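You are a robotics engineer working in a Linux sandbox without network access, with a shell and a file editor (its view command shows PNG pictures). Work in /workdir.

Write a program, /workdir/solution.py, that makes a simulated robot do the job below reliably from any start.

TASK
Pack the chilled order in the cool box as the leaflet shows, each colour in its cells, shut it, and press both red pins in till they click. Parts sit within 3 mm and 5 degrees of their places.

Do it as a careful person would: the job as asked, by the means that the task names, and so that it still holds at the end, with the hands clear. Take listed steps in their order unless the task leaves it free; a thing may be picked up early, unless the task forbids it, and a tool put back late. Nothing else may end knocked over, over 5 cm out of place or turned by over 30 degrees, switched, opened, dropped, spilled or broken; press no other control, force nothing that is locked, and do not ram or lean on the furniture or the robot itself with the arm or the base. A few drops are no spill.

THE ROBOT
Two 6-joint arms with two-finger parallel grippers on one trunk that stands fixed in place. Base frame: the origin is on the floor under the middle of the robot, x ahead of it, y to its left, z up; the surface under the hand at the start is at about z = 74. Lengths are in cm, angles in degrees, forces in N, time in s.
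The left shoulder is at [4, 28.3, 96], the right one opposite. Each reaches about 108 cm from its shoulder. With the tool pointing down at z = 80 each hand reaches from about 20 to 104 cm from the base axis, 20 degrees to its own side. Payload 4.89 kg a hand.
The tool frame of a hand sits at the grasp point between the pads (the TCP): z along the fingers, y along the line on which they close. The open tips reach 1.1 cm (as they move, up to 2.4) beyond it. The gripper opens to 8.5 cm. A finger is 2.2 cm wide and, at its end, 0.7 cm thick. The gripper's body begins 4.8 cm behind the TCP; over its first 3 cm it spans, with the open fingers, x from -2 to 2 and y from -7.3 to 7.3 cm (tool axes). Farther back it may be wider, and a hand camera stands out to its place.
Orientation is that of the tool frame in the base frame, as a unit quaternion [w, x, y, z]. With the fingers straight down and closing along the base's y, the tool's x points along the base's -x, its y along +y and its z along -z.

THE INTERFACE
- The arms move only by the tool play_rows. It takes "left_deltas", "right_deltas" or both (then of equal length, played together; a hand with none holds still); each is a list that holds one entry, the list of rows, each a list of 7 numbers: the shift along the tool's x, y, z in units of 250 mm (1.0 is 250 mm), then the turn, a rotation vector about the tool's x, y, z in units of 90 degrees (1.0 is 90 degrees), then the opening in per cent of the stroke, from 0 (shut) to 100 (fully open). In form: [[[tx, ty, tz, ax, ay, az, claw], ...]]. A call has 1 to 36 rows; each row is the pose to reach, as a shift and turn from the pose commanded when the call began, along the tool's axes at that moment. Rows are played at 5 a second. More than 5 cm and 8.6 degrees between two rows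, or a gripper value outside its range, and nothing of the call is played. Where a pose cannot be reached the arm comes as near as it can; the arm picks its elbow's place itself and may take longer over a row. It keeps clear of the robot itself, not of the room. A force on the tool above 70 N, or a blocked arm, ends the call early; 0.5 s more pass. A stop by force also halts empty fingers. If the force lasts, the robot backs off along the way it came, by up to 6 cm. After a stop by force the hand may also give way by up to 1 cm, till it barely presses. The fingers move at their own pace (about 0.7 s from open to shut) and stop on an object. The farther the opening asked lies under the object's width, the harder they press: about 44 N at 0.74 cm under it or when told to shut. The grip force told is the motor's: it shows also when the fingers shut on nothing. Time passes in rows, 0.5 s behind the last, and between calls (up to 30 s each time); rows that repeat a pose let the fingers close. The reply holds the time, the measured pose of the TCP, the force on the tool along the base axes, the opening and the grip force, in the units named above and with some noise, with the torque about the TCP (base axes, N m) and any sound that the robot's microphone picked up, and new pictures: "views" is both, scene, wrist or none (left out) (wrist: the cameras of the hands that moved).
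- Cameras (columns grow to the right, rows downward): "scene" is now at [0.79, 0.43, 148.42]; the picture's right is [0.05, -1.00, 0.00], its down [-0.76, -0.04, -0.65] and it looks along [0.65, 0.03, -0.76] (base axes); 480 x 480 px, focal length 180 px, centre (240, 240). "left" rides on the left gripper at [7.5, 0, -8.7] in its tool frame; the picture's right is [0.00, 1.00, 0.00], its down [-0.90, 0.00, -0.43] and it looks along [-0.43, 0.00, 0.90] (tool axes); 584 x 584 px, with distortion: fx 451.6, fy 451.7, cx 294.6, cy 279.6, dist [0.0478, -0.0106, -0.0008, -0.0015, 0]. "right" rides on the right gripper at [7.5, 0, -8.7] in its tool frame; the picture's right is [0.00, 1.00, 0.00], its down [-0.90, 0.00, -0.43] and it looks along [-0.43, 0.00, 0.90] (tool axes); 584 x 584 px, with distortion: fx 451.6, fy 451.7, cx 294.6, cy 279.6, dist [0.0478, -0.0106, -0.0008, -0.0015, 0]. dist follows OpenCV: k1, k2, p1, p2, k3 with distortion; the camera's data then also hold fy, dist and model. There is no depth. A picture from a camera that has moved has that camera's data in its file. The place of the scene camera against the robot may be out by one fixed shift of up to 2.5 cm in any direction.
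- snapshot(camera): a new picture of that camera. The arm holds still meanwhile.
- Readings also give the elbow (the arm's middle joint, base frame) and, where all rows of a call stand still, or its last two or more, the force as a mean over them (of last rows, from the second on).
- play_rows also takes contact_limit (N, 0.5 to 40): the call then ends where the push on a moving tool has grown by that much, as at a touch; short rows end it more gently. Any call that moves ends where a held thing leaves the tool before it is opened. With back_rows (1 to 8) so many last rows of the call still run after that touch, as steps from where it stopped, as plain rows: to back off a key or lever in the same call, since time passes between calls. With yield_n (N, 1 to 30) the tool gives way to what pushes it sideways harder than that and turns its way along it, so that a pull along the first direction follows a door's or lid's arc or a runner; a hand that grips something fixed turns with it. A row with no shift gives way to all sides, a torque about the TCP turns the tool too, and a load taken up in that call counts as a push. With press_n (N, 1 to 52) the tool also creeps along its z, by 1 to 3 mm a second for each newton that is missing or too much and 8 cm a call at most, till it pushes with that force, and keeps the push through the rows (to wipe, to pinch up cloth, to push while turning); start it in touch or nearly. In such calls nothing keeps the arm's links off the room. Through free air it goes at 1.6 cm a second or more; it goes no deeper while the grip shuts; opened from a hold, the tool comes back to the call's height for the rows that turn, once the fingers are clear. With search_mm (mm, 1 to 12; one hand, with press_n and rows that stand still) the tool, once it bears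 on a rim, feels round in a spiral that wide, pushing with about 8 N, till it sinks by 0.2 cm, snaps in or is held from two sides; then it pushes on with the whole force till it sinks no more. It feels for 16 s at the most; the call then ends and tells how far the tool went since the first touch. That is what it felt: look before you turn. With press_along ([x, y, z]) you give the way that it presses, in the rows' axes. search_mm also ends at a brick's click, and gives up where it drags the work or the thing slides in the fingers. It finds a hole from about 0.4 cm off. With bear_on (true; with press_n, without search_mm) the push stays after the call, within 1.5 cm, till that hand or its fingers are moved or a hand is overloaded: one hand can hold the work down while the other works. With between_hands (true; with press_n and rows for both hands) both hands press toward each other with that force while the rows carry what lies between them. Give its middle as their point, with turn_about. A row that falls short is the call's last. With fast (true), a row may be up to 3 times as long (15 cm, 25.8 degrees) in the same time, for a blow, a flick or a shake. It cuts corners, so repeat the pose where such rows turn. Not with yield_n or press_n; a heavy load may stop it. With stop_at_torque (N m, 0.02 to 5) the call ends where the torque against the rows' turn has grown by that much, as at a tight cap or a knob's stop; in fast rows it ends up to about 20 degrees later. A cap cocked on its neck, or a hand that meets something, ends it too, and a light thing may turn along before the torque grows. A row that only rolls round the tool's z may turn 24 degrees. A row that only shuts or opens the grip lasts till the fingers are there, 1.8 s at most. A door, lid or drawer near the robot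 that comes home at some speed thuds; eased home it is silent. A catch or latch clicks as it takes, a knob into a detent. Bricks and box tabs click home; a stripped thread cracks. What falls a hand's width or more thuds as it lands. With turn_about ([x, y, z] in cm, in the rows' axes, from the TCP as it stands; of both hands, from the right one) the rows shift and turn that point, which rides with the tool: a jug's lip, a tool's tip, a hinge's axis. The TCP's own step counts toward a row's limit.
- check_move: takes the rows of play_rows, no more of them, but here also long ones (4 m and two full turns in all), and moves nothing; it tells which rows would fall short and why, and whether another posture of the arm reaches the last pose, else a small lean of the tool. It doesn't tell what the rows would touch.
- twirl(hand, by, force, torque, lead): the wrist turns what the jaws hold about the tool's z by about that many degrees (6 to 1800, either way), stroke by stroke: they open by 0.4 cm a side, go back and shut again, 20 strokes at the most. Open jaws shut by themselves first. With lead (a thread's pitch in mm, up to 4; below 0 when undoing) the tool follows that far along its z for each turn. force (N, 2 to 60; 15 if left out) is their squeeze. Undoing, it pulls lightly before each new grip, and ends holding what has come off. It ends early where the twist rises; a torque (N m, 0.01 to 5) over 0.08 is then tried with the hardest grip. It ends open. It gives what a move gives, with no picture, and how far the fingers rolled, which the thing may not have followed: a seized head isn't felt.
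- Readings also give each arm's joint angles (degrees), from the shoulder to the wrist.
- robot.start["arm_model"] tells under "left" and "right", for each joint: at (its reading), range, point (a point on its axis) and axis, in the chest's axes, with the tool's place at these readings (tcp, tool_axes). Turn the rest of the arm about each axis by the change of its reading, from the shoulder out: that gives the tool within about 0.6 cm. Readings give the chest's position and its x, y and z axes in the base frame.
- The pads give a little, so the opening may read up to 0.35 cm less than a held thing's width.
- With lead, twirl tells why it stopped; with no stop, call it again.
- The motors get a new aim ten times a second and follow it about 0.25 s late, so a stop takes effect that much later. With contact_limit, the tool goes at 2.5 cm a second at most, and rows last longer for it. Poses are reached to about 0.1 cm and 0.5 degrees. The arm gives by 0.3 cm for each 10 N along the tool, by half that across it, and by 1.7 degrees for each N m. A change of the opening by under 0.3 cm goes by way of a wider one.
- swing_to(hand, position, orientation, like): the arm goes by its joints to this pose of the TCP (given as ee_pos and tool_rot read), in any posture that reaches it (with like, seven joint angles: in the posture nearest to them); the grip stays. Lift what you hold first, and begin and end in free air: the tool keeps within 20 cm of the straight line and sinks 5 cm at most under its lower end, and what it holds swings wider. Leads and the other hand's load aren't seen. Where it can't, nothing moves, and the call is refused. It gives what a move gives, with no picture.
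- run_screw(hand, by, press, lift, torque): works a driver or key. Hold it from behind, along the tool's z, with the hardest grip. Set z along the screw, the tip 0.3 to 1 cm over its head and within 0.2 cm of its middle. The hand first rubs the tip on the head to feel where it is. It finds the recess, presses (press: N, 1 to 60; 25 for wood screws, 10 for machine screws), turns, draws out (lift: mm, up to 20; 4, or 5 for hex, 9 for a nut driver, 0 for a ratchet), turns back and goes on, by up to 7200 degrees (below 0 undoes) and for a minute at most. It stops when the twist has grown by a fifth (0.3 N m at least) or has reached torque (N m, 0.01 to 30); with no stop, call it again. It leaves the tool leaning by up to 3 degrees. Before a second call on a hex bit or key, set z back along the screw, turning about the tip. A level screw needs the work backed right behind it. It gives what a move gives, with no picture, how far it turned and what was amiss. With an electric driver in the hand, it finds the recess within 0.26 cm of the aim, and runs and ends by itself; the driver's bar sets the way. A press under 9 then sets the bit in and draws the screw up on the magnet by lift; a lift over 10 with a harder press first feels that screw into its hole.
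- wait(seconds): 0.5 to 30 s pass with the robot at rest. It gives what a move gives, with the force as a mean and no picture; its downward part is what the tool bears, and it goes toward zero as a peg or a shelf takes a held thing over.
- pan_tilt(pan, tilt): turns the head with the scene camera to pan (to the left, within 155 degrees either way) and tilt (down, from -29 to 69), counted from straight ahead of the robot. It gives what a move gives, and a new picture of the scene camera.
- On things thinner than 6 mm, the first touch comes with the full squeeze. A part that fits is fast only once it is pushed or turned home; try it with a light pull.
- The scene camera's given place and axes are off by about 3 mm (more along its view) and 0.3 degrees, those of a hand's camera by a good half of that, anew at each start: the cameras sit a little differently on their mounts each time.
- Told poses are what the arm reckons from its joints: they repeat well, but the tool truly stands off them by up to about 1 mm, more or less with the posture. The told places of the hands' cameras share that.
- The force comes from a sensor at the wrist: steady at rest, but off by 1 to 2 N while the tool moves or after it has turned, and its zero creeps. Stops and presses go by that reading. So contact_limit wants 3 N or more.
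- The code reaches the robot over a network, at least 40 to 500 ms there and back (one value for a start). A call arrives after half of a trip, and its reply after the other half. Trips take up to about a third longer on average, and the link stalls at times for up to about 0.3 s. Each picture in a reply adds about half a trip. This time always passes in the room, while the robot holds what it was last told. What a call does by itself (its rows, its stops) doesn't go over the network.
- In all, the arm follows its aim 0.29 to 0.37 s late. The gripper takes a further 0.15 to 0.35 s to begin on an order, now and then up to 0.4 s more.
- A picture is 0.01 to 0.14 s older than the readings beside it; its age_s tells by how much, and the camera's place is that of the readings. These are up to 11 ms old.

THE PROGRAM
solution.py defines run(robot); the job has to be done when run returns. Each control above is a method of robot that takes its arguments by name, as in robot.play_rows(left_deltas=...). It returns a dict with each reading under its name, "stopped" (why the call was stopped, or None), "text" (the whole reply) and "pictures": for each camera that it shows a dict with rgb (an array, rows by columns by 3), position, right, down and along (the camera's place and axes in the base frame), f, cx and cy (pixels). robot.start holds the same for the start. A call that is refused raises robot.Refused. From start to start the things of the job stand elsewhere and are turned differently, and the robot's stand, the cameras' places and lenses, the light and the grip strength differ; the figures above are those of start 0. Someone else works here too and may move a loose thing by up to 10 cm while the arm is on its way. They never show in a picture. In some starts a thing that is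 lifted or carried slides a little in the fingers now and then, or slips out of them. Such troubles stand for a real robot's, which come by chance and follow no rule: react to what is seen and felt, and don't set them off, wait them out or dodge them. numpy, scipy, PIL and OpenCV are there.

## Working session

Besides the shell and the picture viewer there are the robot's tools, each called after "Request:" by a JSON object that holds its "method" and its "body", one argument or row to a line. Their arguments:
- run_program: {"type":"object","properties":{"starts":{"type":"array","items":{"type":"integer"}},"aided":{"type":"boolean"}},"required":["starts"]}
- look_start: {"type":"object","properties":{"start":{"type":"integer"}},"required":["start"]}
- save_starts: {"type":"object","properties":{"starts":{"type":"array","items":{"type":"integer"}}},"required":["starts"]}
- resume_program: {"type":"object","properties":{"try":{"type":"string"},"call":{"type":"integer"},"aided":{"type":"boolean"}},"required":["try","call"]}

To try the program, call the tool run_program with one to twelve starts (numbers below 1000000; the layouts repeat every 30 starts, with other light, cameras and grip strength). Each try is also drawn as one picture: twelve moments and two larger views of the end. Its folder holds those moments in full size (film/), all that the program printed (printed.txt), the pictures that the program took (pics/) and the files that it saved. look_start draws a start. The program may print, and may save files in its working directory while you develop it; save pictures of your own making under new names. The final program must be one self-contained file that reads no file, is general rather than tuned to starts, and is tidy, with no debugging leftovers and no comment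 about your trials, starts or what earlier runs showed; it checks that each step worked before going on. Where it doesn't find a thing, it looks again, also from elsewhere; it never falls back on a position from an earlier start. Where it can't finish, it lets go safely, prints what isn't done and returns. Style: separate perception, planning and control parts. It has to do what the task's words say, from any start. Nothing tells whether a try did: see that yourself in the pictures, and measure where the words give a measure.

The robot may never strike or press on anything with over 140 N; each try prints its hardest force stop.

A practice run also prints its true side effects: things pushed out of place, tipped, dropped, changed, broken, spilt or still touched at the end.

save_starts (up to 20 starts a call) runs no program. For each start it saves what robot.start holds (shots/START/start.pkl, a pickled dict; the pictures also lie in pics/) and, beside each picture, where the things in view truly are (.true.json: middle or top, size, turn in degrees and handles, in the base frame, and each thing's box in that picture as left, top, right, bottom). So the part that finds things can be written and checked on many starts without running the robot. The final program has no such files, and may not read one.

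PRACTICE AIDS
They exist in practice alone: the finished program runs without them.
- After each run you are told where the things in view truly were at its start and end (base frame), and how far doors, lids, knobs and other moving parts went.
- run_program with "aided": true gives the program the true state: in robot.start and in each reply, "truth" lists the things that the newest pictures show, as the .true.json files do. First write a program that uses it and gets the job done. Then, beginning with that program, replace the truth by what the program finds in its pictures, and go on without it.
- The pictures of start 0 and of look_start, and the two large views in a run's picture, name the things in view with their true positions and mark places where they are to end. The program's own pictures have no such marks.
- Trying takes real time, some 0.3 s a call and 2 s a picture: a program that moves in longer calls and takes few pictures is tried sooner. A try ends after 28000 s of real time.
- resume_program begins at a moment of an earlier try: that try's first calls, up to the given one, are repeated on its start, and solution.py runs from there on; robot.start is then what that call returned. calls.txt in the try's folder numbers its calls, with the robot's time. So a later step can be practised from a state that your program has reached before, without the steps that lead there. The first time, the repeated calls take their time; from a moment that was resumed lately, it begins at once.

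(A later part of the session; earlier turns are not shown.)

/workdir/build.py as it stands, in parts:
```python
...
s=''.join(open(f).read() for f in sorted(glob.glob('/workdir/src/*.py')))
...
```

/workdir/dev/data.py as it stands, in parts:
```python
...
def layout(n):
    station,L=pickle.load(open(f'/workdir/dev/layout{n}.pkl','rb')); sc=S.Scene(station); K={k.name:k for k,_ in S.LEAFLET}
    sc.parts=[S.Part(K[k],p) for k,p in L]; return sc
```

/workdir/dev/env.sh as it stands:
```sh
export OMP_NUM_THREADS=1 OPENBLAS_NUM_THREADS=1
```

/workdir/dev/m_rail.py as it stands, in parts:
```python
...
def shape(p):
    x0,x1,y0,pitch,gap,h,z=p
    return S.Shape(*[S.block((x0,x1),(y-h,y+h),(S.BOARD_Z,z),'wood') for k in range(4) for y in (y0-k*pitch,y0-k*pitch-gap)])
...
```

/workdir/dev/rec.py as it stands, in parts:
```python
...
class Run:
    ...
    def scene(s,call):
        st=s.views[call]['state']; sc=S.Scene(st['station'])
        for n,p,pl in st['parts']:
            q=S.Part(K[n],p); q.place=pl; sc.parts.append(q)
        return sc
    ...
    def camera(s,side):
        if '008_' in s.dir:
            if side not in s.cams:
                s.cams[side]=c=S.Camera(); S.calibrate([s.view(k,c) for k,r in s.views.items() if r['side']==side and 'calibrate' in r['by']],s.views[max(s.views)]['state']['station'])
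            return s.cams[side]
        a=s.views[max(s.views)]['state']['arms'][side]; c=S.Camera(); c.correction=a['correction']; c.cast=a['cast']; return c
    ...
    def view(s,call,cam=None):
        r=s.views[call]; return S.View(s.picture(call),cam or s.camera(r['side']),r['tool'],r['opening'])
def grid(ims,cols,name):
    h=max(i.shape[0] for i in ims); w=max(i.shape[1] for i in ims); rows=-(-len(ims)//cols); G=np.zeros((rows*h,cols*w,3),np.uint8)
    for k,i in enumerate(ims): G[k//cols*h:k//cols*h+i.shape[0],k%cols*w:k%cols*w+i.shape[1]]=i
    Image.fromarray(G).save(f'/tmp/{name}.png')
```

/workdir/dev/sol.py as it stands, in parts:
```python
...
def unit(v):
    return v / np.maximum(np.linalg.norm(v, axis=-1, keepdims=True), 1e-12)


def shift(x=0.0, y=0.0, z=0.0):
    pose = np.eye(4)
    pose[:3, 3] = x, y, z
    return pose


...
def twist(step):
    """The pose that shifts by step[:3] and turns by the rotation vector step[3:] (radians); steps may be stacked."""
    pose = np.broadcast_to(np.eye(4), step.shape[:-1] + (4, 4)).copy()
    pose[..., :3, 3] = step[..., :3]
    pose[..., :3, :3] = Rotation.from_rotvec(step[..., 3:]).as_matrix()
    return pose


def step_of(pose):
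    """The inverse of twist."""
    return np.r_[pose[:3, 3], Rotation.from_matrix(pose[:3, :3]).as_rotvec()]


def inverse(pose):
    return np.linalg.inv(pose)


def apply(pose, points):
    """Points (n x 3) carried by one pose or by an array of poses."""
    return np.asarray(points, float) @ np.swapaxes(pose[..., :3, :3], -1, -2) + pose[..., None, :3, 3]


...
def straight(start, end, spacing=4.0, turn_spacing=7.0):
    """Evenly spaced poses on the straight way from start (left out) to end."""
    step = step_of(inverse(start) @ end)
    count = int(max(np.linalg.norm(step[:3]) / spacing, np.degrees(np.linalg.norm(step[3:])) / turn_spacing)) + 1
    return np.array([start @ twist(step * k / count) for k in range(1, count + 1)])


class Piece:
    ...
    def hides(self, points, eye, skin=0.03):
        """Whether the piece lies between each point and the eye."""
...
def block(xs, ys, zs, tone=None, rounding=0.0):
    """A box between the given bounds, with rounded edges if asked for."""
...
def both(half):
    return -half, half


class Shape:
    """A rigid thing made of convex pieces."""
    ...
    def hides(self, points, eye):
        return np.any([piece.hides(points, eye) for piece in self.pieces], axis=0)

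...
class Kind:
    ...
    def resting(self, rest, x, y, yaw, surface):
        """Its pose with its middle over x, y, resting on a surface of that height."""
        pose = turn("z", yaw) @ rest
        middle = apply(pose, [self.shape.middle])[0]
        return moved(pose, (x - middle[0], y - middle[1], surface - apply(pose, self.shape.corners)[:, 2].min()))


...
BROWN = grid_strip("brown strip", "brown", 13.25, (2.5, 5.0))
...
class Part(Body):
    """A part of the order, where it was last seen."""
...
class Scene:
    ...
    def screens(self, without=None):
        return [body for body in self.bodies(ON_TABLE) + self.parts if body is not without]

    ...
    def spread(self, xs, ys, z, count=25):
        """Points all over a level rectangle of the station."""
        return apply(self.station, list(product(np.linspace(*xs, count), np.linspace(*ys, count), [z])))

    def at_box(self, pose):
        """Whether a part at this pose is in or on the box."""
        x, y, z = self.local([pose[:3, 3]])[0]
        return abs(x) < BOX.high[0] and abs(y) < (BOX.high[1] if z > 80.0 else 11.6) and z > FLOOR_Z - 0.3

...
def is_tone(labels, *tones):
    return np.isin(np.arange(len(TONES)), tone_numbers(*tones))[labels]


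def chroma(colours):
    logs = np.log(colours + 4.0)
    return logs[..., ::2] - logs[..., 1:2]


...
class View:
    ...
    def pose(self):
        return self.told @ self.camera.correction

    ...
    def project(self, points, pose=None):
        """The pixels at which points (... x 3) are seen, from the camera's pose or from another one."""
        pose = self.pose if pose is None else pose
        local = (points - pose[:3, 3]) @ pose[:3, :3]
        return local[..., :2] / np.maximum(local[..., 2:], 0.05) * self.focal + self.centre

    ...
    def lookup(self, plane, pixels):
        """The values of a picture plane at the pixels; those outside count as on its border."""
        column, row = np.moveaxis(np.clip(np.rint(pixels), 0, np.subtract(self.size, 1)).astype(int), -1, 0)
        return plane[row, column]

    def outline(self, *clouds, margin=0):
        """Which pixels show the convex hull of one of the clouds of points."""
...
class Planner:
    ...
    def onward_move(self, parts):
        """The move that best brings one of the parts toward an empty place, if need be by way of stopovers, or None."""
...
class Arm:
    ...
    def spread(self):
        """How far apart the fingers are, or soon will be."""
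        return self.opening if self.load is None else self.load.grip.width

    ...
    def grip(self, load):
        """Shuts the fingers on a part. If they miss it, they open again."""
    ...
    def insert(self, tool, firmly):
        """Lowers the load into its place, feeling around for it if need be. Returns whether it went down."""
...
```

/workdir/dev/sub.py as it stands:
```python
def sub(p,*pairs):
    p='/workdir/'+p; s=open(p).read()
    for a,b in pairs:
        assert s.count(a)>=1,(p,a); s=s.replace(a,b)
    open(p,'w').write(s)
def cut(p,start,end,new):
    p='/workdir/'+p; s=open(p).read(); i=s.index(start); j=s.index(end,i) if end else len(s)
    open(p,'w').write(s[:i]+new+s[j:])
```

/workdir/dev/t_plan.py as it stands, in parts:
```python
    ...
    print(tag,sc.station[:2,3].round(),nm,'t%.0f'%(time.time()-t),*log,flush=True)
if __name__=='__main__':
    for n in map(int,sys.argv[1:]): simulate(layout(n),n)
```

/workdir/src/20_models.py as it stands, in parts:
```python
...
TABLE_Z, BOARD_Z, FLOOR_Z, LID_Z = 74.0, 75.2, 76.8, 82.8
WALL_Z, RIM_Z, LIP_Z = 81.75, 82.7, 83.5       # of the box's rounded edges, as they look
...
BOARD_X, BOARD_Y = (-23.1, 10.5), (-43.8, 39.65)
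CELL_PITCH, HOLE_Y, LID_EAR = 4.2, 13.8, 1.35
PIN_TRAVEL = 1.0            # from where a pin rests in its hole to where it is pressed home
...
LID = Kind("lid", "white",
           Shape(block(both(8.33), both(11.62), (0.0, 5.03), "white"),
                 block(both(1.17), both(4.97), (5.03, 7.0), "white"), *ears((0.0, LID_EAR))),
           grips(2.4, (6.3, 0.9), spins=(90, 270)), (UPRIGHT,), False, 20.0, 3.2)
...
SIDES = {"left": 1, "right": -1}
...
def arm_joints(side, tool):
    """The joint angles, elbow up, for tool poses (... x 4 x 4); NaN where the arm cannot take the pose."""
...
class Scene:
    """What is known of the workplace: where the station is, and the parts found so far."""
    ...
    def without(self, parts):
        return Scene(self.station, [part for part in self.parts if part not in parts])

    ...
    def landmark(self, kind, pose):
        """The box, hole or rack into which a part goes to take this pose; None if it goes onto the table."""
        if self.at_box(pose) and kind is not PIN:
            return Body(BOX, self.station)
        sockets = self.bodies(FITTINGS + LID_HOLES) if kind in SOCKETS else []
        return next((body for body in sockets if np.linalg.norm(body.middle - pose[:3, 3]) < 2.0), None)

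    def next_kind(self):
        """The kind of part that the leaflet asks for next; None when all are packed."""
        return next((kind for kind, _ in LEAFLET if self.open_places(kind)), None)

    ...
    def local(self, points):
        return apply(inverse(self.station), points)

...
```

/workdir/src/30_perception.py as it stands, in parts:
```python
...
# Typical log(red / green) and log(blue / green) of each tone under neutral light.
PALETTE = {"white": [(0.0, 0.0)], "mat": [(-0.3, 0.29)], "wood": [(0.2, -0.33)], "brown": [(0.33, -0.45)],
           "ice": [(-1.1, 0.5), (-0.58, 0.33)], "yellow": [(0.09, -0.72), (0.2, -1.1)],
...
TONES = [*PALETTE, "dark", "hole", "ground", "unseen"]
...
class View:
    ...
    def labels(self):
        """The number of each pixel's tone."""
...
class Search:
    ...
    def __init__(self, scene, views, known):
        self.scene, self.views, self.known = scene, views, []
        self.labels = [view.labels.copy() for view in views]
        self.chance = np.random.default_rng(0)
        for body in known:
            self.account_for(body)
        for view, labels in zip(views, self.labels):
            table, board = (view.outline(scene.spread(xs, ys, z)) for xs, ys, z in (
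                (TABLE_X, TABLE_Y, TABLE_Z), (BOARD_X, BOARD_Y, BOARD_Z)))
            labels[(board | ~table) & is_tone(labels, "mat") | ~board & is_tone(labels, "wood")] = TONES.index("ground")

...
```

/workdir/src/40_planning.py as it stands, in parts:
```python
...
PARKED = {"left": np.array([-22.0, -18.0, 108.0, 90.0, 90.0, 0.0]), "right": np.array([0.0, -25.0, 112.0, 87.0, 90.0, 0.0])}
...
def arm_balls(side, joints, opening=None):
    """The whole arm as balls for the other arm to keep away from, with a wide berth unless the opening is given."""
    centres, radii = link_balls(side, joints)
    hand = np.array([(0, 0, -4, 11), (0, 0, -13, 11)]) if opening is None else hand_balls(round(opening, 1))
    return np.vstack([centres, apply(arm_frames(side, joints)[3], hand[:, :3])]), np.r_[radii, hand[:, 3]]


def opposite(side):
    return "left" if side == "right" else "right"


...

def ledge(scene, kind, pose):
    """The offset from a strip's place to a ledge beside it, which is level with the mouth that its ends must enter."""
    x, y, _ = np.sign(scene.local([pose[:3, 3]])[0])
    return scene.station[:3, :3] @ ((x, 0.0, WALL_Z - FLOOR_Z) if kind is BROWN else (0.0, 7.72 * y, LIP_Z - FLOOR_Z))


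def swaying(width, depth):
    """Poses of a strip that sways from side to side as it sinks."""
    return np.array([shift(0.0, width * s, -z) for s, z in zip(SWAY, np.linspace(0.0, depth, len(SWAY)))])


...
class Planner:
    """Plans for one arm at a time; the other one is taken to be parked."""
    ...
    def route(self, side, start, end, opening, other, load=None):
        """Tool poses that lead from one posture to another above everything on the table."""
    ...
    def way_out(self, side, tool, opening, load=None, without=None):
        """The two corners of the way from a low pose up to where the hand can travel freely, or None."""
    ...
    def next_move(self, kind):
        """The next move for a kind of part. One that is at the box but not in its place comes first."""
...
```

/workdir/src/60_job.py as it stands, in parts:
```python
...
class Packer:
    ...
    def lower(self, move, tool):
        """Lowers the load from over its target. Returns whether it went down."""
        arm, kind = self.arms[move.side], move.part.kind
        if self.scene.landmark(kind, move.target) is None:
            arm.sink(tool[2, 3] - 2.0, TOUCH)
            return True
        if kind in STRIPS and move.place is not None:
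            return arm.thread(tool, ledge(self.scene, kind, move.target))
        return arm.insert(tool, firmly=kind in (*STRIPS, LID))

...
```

```bash
cd /workdir/dev && . ./env.sh && cat > /tmp/q.py <<'EOF'
import sys; sys.path.insert(0,'/workdir/dev')
from rec import *
import glob
for d in sorted(glob.glob('/workdir/runs/01[035]_*')):
    name=d.split('/')[-1]
    if name in('010_start3','010_start7','010_start11','013_start3','013_start13'): continue
    r=Run(name); calls=[c for c in r.views if c<=24]; sc=r.scene(25)
    out={}
    for side in S.SIDES:
        T=[];B=[];sd=[]
        for c in calls:
            if r.views[c]['side']!=side: continue
            v=r.view(c); ch=S.chroma(v.image)-v.camera.cast
            tab=v.outline(sc.spread(S.TABLE_X,S.TABLE_Y,74))&~v.outline(sc.spread(S.BOARD_X,S.BOARD_Y,75.2),margin=4)&S.is_tone(v.labels,'wood')
            if tab.sum()>8000: T.append(np.r_[np.median(ch[tab],0),np.median(v.image[tab][:,1])]); sd.append(np.percentile(ch[tab]@(.7,-.7),[50,90,98]))
            for p in sc.parts:
                if p.kind is S.BROWN:
                    P,N,_=p.shape.patches; P=S.apply(p.pose,P); N=N@p.pose[:3,:3].T; ok=(np.sum(N*S.unit(v.eye-P),1)>.3)&(P[:,2]>77.5)
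                    for b in sc.screens(p): ok&=~b.hides(P,v.eye)
                    ok&=v.lookup(v.clear,v.project(P))>0
                    if ok.sum()>15: B.append(np.r_[np.median(v.lookup(ch,v.project(P[ok])),0),np.median(v.lookup(v.image,v.project(P[ok]))[:,1])])
        sd=np.array(sd); out[side]=f"T{np.mean(T,0)} sd{np.std(T,0)[:2]} up{np.mean(sd[:,1:]-sd[:,:1],0)} B{np.mean(B,0) if B else ''}"
    print(name[4:],*out.values())
EOF
python3 /tmp/q.py
```

```text
start10 T[  0.19  -0.3  149.6 ] sd[0.01 0.02] up[0.04 0.08] B[ 0.29 -0.4  76.62] T[  0.21  -0.32 103.22] sd[0.02 0.03] up[0.05 0.09] B[ 0.31 -0.4  56.28]
start12 T[  0.19  -0.29 139.24] sd[0.01 0.01] up[0.03 0.07] B[ 0.27 -0.39 67.31] T[  0.21  -0.31 111.04] sd[0.02 0.03] up[0.04 0.09] B[ 0.28 -0.38 58.35]
start6 T[  0.2   -0.33 109.15] sd[0.01 0.01] up[0.04 0.08] B[ 0.3  -0.43 52.5 ] T[ 0.22 -0.34 98.92] sd[0.02 0.02] up[0.04 0.06] B[ 0.3  -0.41 47.18]Traceback (most recent call last):
  File "/tmp/q.py", line 7, in <module>
    r=Run(name); calls=[c for c in r.views if c<=24]; sc=r.scene(25)
                                                         ~~~~~~~^^^^
  File "/workdir/dev/rec.py", line 16, in scene
    st=s.views[call]['state']; sc=S.Scene(st['station'])
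       ~~~~~~~^^^^^^
KeyError: 25
```

```bash
cd /workdir/dev && . ./env.sh && sed -i 's/calls=\[c for c in r.views if c<=24\]; sc=r.scene(25)/c0=min(c for c in r.views if "pick" in r.views[c]["by"]); calls=[c for c in r.views if c<c0]; sc=r.scene(c0)/' /tmp/q.py && python3 /tmp/q.py | tail -n +4; cat > /tmp/q2.py <<'EOF'
import sys; sys.path.insert(0,'/workdir/dev')
from rec import *
r=Run('015_start19'); sc=r.scene(55)
p=S.Part(S.BROWN,S.BROWN.resting(S.ON_EDGE,53.5,15.6,-91,74.))
ims=[]
for c in [c for c in r.views if 55<=c<=75]:
    v=r.view(c); px=v.project(p.middle)
    if np.all(abs(px/v.size-.5)<.4) and v.lookup(v.clear,px):
        ch=S.chroma(v.image)-v.camera.cast
        tab=v.outline(sc.spread(S.TABLE_X,S.TABLE_Y,74))&~v.outline(sc.spread(S.BOARD_X,S.BOARD_Y,75.2),margin=4)&S.is_tone(v.labels,'wood')
        m=v.outline(S.apply(p.pose,p.shape.corners))&(v.clear>0)
        print(c,np.median(ch[tab],0),np.median(v.image[tab][:,1]),np.median(ch[m],0),np.median(v.image[m][:,1]))
        d=(ch-np.median(ch[tab],0))@(.7,-.7); ims.append(cv2.resize(np.dstack([np.clip(128+d*800,0,255)*tab]*3).astype(np.uint8),None,fx=.6,fy=.6,interpolation=cv2.INTER_AREA))
grid(ims[:4],4,'x')
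EOF
python3 /tmp/q2.py
```

```text
start8 T[  0.21  -0.33 120.62] sd[0.01 0.01] up[0.04 0.06] B[ 0.29 -0.43 60.17] T[ 0.22 -0.35 89.58] sd[0.01 0.02] up[0.03 0.05] B[ 0.31 -0.43 48.25]
start9 T[  0.21  -0.32 129.71] sd[0.03 0.02] up[0.03 0.05] B[ 0.3 -0.4 61.2] T[ 0.22 -0.34 90.42] sd[0.03 0.03] up[0.03 0.06] B[ 0.34 -0.44 42.84]
start11 T[  0.19  -0.31 129.33] sd[0.01 0.01] up[0.04 0.07] B[ 0.28 -0.4  66.07] T[  0.21  -0.32 110.93] sd[0.01 0.02] up[0.04 0.09] B[ 0.28 -0.39 58.42]
start14 T[  0.19  -0.32 137.61] sd[0.02 0.02] up[0.04 0.08] B[ 0.28 -0.43 70.3 ] T[  0.21  -0.33 108.77] sd[0.02 0.03] up[0.05 0.11] B[ 0.28 -0.43 63.94]
start13 T[  0.2   -0.32 132.58] sd[0.02 0.01] up[0.04 0.06] B[ 0.3  -0.42 60.5 ] T[ 0.21 -0.35 86.99] sd[0.02 0.02] up[0.04 0.08] B[ 0.31 -0.44 46.56]
start15 T[  0.21  -0.33 100.9 ] sd[0.01 0.01] up[0.04 0.06] B[ 0.29 -0.4  47.2 ] T[ 0.22 -0.33 91.71] sd[0.01 0.02] up[0.04 0.06] B[ 0.29 -0.39 51.98]
start16 T[  0.21  -0.33 111.76] sd[0.02 0.02] up[0.04 0.09] B[ 0.28 -0.42 58.33] T[  0.2   -0.33 103.68] sd[0.02 0.02] up[0.04 0.08] B[ 0.28 -0.42 68.57]
start17 T[  0.2   -0.34 110.27] sd[0.01 0.02] up[0.04 0.08] B[ 0.29 -0.42 51.59] T[  0.21  -0.34 131.28] sd[0.01 0.02] up[0.03 0.07] B[ 0.28 -0.39 62.64]
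start18 T[  0.21  -0.33 109.29] sd[0.01 0.01] up[0.03 0.06] B[ 0.29 -0.42 55.38] T[  0.21  -0.34 101.7 ] sd[0.01 0.02] up[0.04 0.06] B[ 0.29 -0.41 56.98]
start19 T[  0.21  -0.33 109.92] sd[0.01 0.01] up[0.04 0.06] B[ 0.29 -0.43 51.55] T[  0.21  -0.34 105.7 ] sd[0.01 0.02] up[0.04 0.06] B[ 0.29 -0.4  55.97]
start3 T[  0.21  -0.32 129.42] sd[0.01 0.01] up[0.03 0.06] B[ 0.29 -0.41 57.03] T[ 0.22 -0.33 88.93] sd[0.01 0.02] up[0.03 0.07] B[ 0.31 -0.42 42.79]
start7 T[  0.19  -0.32 125.69] sd[0.01 0.01] up[0.04 0.08] B[ 0.28 -0.42 61.39] T[  0.21  -0.35 101.97] sd[0.02 0.02] up[0.04 0.07] B[ 0.3  -0.45 53.75]
55 [ 0.2 -0.3] 153.21834 [ 0.29 -0.45] 114.27266
56 [ 0.2  -0.33] 143.34598 [ 0.28 -0.45] 102.95434
57 [ 0.2  -0.34] 140.85474 [ 0.28 -0.45] 99.18028
58 [ 0.2  -0.34] 127.46901 [ 0.28 -0.44] 110.206375
65 [ 0.21 -0.35] 111.25232 [ 0.28 -0.44] 112.34163
67 [ 0.2  -0.34] 124.818504 [ 0.28 -0.45] 94.40487
68 [ 0.2  -0.34] 116.47793 [ 0.28 -0.45] 91.79014
74 [ 0.21 -0.34] 104.92174 [ 0.28 -0.45] 90.947845
```

View /tmp/x.png

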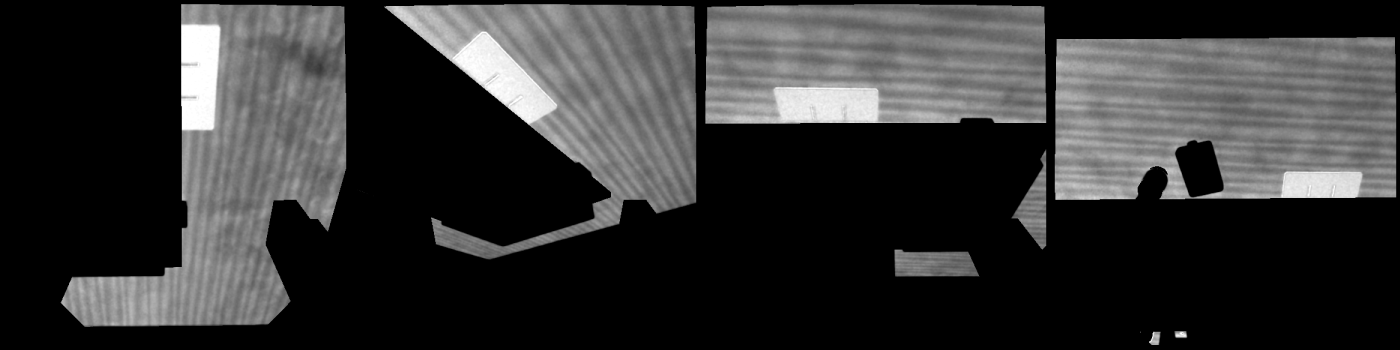

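```bash
cd /workdir && cat > /tmp/e4.py <<'EOF'
import sys; sys.path.insert(0,'/workdir/dev')
from sub import *
sub('src/30_perception.py',
 ('"brown": [(0.33, -0.45)]','"brown": [(0.3, -0.44)]'),
 ('''            labels[(board | ~table) & is_tone(labels, "mat") | ~board & is_tone(labels, "wood")] = TONES.index("ground")''',
  '''            ground = (board | ~table) & (labels == TONES.index("mat")) | ~board & (labels == TONES.index("wood"))
            labels[ground] = TONES.index("ground")'''))
cut('src/40_planning.py','def ledge(','def swaying(','''def ledge(scene, side, kind, pose):
    """The offset from a strip's place to a ledge beside it, which is level with the mouth that its ends must enter."""
    x, y, _ = scene.local([pose[:3, 3]])[0]
    offset = (np.sign(x), 0.0, WALL_Z - FLOOR_Z) if kind is BROWN else (0.0, SIDES[side] * LIP_Y - y, LIP_Z - FLOOR_Z)
    return scene.station[:3, :3] @ offset


''')
sub('src/20_models.py',('CELL_PITCH, HOLE_Y, LID_EAR = 4.2, 13.8, 1.35','CELL_PITCH, LIP_Y, HOLE_Y, LID_EAR = 4.2, 9.82, 13.8, 1.35'))
sub('src/60_job.py',('ledge(self.scene, kind, move.target)','ledge(self.scene, arm.side, kind, move.target)'))
EOF
python3 /tmp/e4.py; python3 build.py hook
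cat > dev/phys.py <<'EOF'
"""own rigid-body toy of the station, built from the program's models; for offline tests of the recovery"""
from viz import *; from data import *; import mujoco
from scipy.spatial.transform import Rotation as R
MASS={'brown':.012,'yellow':.011,'ice':.09,'dark':.05,'red':.005,'white':.07}
def pq(P): q=R.from_matrix(P[:3,:3]).as_quat(); return np.r_[P[:3,3]/100,q[3],q[:3]]
def fmt(a): return ' '.join('%.6f'%x for x in np.ravel(a))
def geom(piece,meshes,extra=''):
    c=piece.corners; lo,hi=c.min(0),c.max(0)
    if len(c)==8 and np.all(np.isclose(c,lo)|np.isclose(c,hi)): return f'<geom type="box" pos="{fmt((lo+hi)/200)}" size="{fmt((hi-lo)/200)}" {extra}/>'
    if id(piece) not in meshes: meshes[id(piece)]=f'<mesh name="m{id(piece)}" vertex="{fmt(c/100)}"/>'
    return f'<geom type="mesh" mesh="m{id(piece)}" {extra}/>'
LIDSHELL=S.Shape(*[S.block((s*7.0,s*8.33),S.both(11.62),(0,5.03)) for s in(-1,1)],*[S.block(S.both(8.33),(s*10.3,s*11.62),(0,5.03)) for s in(-1,1)],S.block(S.both(8.33),S.both(11.62),(3.4,5.03)),*S.LID.shape.pieces[1:])
class World:
    def __init__(s,sc,mu=.6,extra=('','')):
        s.sc=sc; M={}; B=[]; s.free=[p for p in sc.parts if not p.packed]
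        g=lambda shape,e='':''.join(geom(p,M,e) for p in shape.pieces if p.tone!='hole')
        at=lambda P:'pos="%s" quat="%s"'%(fmt(pq(P)[:3]),fmt(pq(P)[3:]))
        B.append(f'<body {at(sc.station)}>'+''.join(g(x) for x in [S.TABLE,S.BOARD,*S.ON_TABLE])+'</body>')
        for p in sc.parts:
            shape=LIDSHELL if p.kind is S.LID else p.shape
            if p.packed or (p.kind is S.PIN and abs(p.pose[2,3]-75.6)<.15 and p.tilt<3 and sc.landmark(S.PIN,p.pose)):
                B.append(f'<body {at(p.pose)}>{g(shape)}</body>'); s.free=[q for q in s.free if q is not p]
            else:
                vol=sum(S.ConvexHull(x.corners).volume for x in shape.pieces)*1e-6
                B.append(f'<body {at(p.pose)}><freejoint/>'+g(shape,'density="%f"'%(MASS.get(p.kind.tone,.06)/vol))+'</body>')
        s.m=mujoco.MjModel.from_xml_string(f'<mujoco><option timestep="0.001" integrator="implicitfast" cone="elliptic" impratio="10"><flag multiccd="enable"/></option><default><geom friction="{mu} .005 .0003" condim="6" solref=".005 1" solimp=".97 .995 .0005"/></default><asset>{"".join(M.values())}</asset><worldbody><geom type="plane" size="3 3 .1"/>{"".join(B)}{extra[0]}</worldbody>{extra[1]}</mujoco>')
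        s.d=mujoco.MjData(s.m)
    def step(s,t): mujoco.mj_step(s.m,s.d,int(t*1000))
    def settle(s,most=3.):
        for i in range(int(most/.25)):
            s.step(.25)
            if i and np.abs(s.d.qvel[:6*len(s.free)]).max()<.05: break
        s.sync()
    def sync(s):
        for k,p in enumerate(s.free):
            q=s.d.qpos[7*k:7*k+7]; P=S.shift(*q[:3]*100); P[:3,:3]=R.from_quat(np.r_[q[4:],q[3]]).as_matrix(); p.pose=P
def copy(sc):
    c=S.Scene(sc.station)
    for p in sc.parts: q=S.Part(p.kind,p.pose.copy()); q.place=p.place; c.parts.append(q)
    return c
def dump(sc): return sc.station,[(p.kind.name,p.pose,p.place) for p in sc.parts]
def load(t):
    K={k.name:k for k,_ in S.LEAFLET}; sc=S.Scene(t[0])
    for n,P,pl in t[1]: q=S.Part(K[n],P); q.place=pl; sc.parts.append(q)
    return sc
def path(P,m):
    w=m.load.grip.width; o=S.arm_balls(S.opposite(m.side),S.PARKED[S.opposite(m.side)])
    c,a=P.way_out(m.side,m.grasp,w,m.load,m.part); d,b=P.way_out(m.side,m.delivery,w,m.load,m.part)
    P2=S.Planner(P.scene.without([m.part]))
    return np.vstack([S.straight(m.grasp,c,1.2),S.straight(c,a,1.2)]),P2.route(m.side,S.arm_joints(m.side,a),S.arm_joints(m.side,b),w,o,m.load)
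if __name__=='__main__':
    out=[]
    for n in map(int,sys.argv[2:]):
        sc=layout(n); P=S.Planner(sc); rng=np.random.default_rng(n)
        while sc.next_kind():
            m=P.next_move(sc.next_kind()); lift,carry=path(P,m); k=m.part.kind
            for i in range(6 if k in S.STRIPS else 3 if k in(S.LID,S.PIN) else 1):
                W=lift if rng.random()<.5 else np.vstack([lift[-1:],carry]); j=rng.integers(3 if W is lift else 1,len(W)); f=rng.random()
                T=W[j-1]@S.twist(f*S.step_of(S.inverse(W[j-1])@W[j])); c=copy(sc); q=c.parts[sc.parts.index(m.part)]; q.pose=T@m.load.in_hand
                w=World(c); a=6*w.free.index(q); w.d.qvel[a:a+3]=(W[j][:3,3]-W[j-1][:3,3])/20*rng.uniform(.5,1)+rng.normal(size=3)*.01; w.d.qvel[a+3:a+6]=rng.normal(size=3)*.5
                w.settle(); out.append(dict(n=n,kind=k.name,phase='lift' if W is lift else 'carry',part=c.parts.index(q),scene=dump(c),before=dump(sc)))
            m.part.pose=m.target; m.part.place=m.place
        print(n,len(out),flush=True); pickle.dump(out,open(sys.argv[1],'wb'))
EOF
cd dev && . ./env.sh && (time timeout 570 python3 phys.py /workdir/tmp/drops_a.pkl 0 2 4 6 8 10 > /tmp/f1.txt 2>&1 & timeout 570 python3 phys.py /workdir/tmp/drops_b.pkl 1 3 7 13 16 19 > /tmp/f2.txt 2>&1; wait; tail -n 8 /tmp/f1.txt /tmp/f2.txt)
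```

```text
==> /tmp/f1.txt <==
0 50
2 105
4 153
6 203
8 254
10 305

==> /tmp/f2.txt <==
1 50
3 99
7 151
13 199
16 247
19 297
real	5m15.119s
user	5m12.738s
sys	0m0.669s
```

```bash
cd /workdir/dev && . ./env.sh && cat > t_drops.py <<'EOF'
from phys import *; import time
D=pickle.load(open('/workdir/tmp/drops_a.pkl','rb'))+pickle.load(open('/workdir/tmp/drops_b.pkl','rb'))
def where(sc,p):
    x,y,z=sc.local([p.middle])[0]
    if z<70: return 'floor'
    if p.kind in S.SOCKETS and p.tilt<8 and sc.landmark(p.kind,p.pose) is not None and not sc.at_box(p.pose): return 'socket'
    w='box' if abs(x)<8.33 and abs(y)<11.6 else 'out'
    return w+('-askew' if p.is_askew else '-up' if p.tilt<5 else '-down' if p.tilt>175 else '-lie')
if __name__=='__main__':
    out={}
    for i in range(int(sys.argv[1]),len(D),2):
        d=D[i]; sc=load(d['scene']); p=sc.parts[d['part']]; w=where(sc,p); t=time.time()
        ok=w=='socket' or w!='floor' and S.Planner(sc).onward_move([p]) is not None
        out[i]=(d['kind'],d['phase'],w,ok,time.time()-t); pickle.dump(out,open(f'/workdir/tmp/old{sys.argv[1]}.pkl','wb'))
EOF
nohup python3 t_drops.py 0 > /tmp/f1.txt 2>&1 &
cd /workdir/dev; nohup python3 t_drops.py 1 > /tmp/f2.txt 2>&1 &
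sleep 20; cd /workdir/dev; python3 - <<'EOF'
from t_drops import *
from collections import Counter
C={}
for d in D:
    sc=load(d['scene']); p=sc.parts[d['part']]; k='juice' if 'juice' in d['kind'] or 'logger' in d['kind'] else d['kind']
    C.setdefault((k,d['phase']),Counter())[where(sc,p)]+=1
for k in sorted(C): print(k,dict(C[k]))
EOF
```

```text
('brown strip', 'carry') {'out-askew': 29, 'box-askew': 36, 'box-lie': 4, 'out-up': 7, 'box-up': 2}
('brown strip', 'lift') {'socket': 46, 'out-lie': 6, 'out-askew': 14}
('ice block', 'carry') {'box-lie': 1, 'box-askew': 3, 'out-askew': 13, 'out-lie': 19, 'box-up': 1}
('ice block', 'lift') {'out-lie': 27, 'out-askew': 7, 'out-up': 4}
('juice', 'carry') {'out-lie': 46, 'floor': 1, 'out-askew': 21, 'box-askew': 4, 'box-lie': 1, 'out-up': 1, 'box-up': 3}
('juice', 'lift') {'out-lie': 33, 'out-up': 10, 'out-askew': 2}
('lid', 'carry') {'box-askew': 7, 'out-askew': 8, 'out-up': 2}
('lid', 'lift') {'out-up': 19}
('pin', 'carry') {'out-askew': 10, 'out-lie': 16, 'out-down': 3, 'out-up': 4, 'box-askew': 2}
('pin', 'lift') {'out-up': 13, 'out-askew': 7, 'out-lie': 20}
('yellow strip', 'carry') {'out-askew': 24, 'out-lie': 12, 'box-askew': 34, 'out-up': 4, 'box-up': 3, 'box-lie': 1}
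('yellow strip', 'lift') {'socket': 48, 'out-askew': 14, 'out-lie': 10}
```

```bash
cd /workdir && ls && wc -l src/*.py && ps aux | grep t_drops | head; ls -la tmp | tail -20
```

```text
build.py
dev
pics
runs
shots
solution.py
src
start0
tmp
   252 src/10_geometry.py
   347 src/20_models.py
   505 src/30_perception.py
   455 src/40_planning.py
   149 src/50_control.py
   343 src/60_job.py
  2051 total
agent     7219  0.0  0.0   4320  2668 ?        S    04:32   0:00 grep t_drops
total 5360
drwxr-xr-x 4 agent agent    4096 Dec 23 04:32 .
drwxr-xr-x 9 agent agent    4096 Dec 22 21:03 ..
-rw-r--r-- 1 agent agent     881 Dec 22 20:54 boxfit.pkl
-rw-r--r-- 1 agent agent     196 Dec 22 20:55 calR.pkl
-rw-r--r-- 1 agent agent 1132732 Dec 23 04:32 drops_a.pkl
-rw-r--r-- 1 agent agent 1103861 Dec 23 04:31 drops_b.pkl
-rw-r--r-- 1 agent agent 1302430 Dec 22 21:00 m.png
-rw-r--r-- 1 agent agent 1912660 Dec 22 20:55 m2.png
-rw-r--r-- 1 agent agent     638 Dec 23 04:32 old0.pkl
-rw-r--r-- 1 agent agent     474 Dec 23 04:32 old1.pkl
drwxr-xr-x 2 agent agent    4096 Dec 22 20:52 s4
drwxr-xr-x 2 agent agent    4096 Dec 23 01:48 src_010
```

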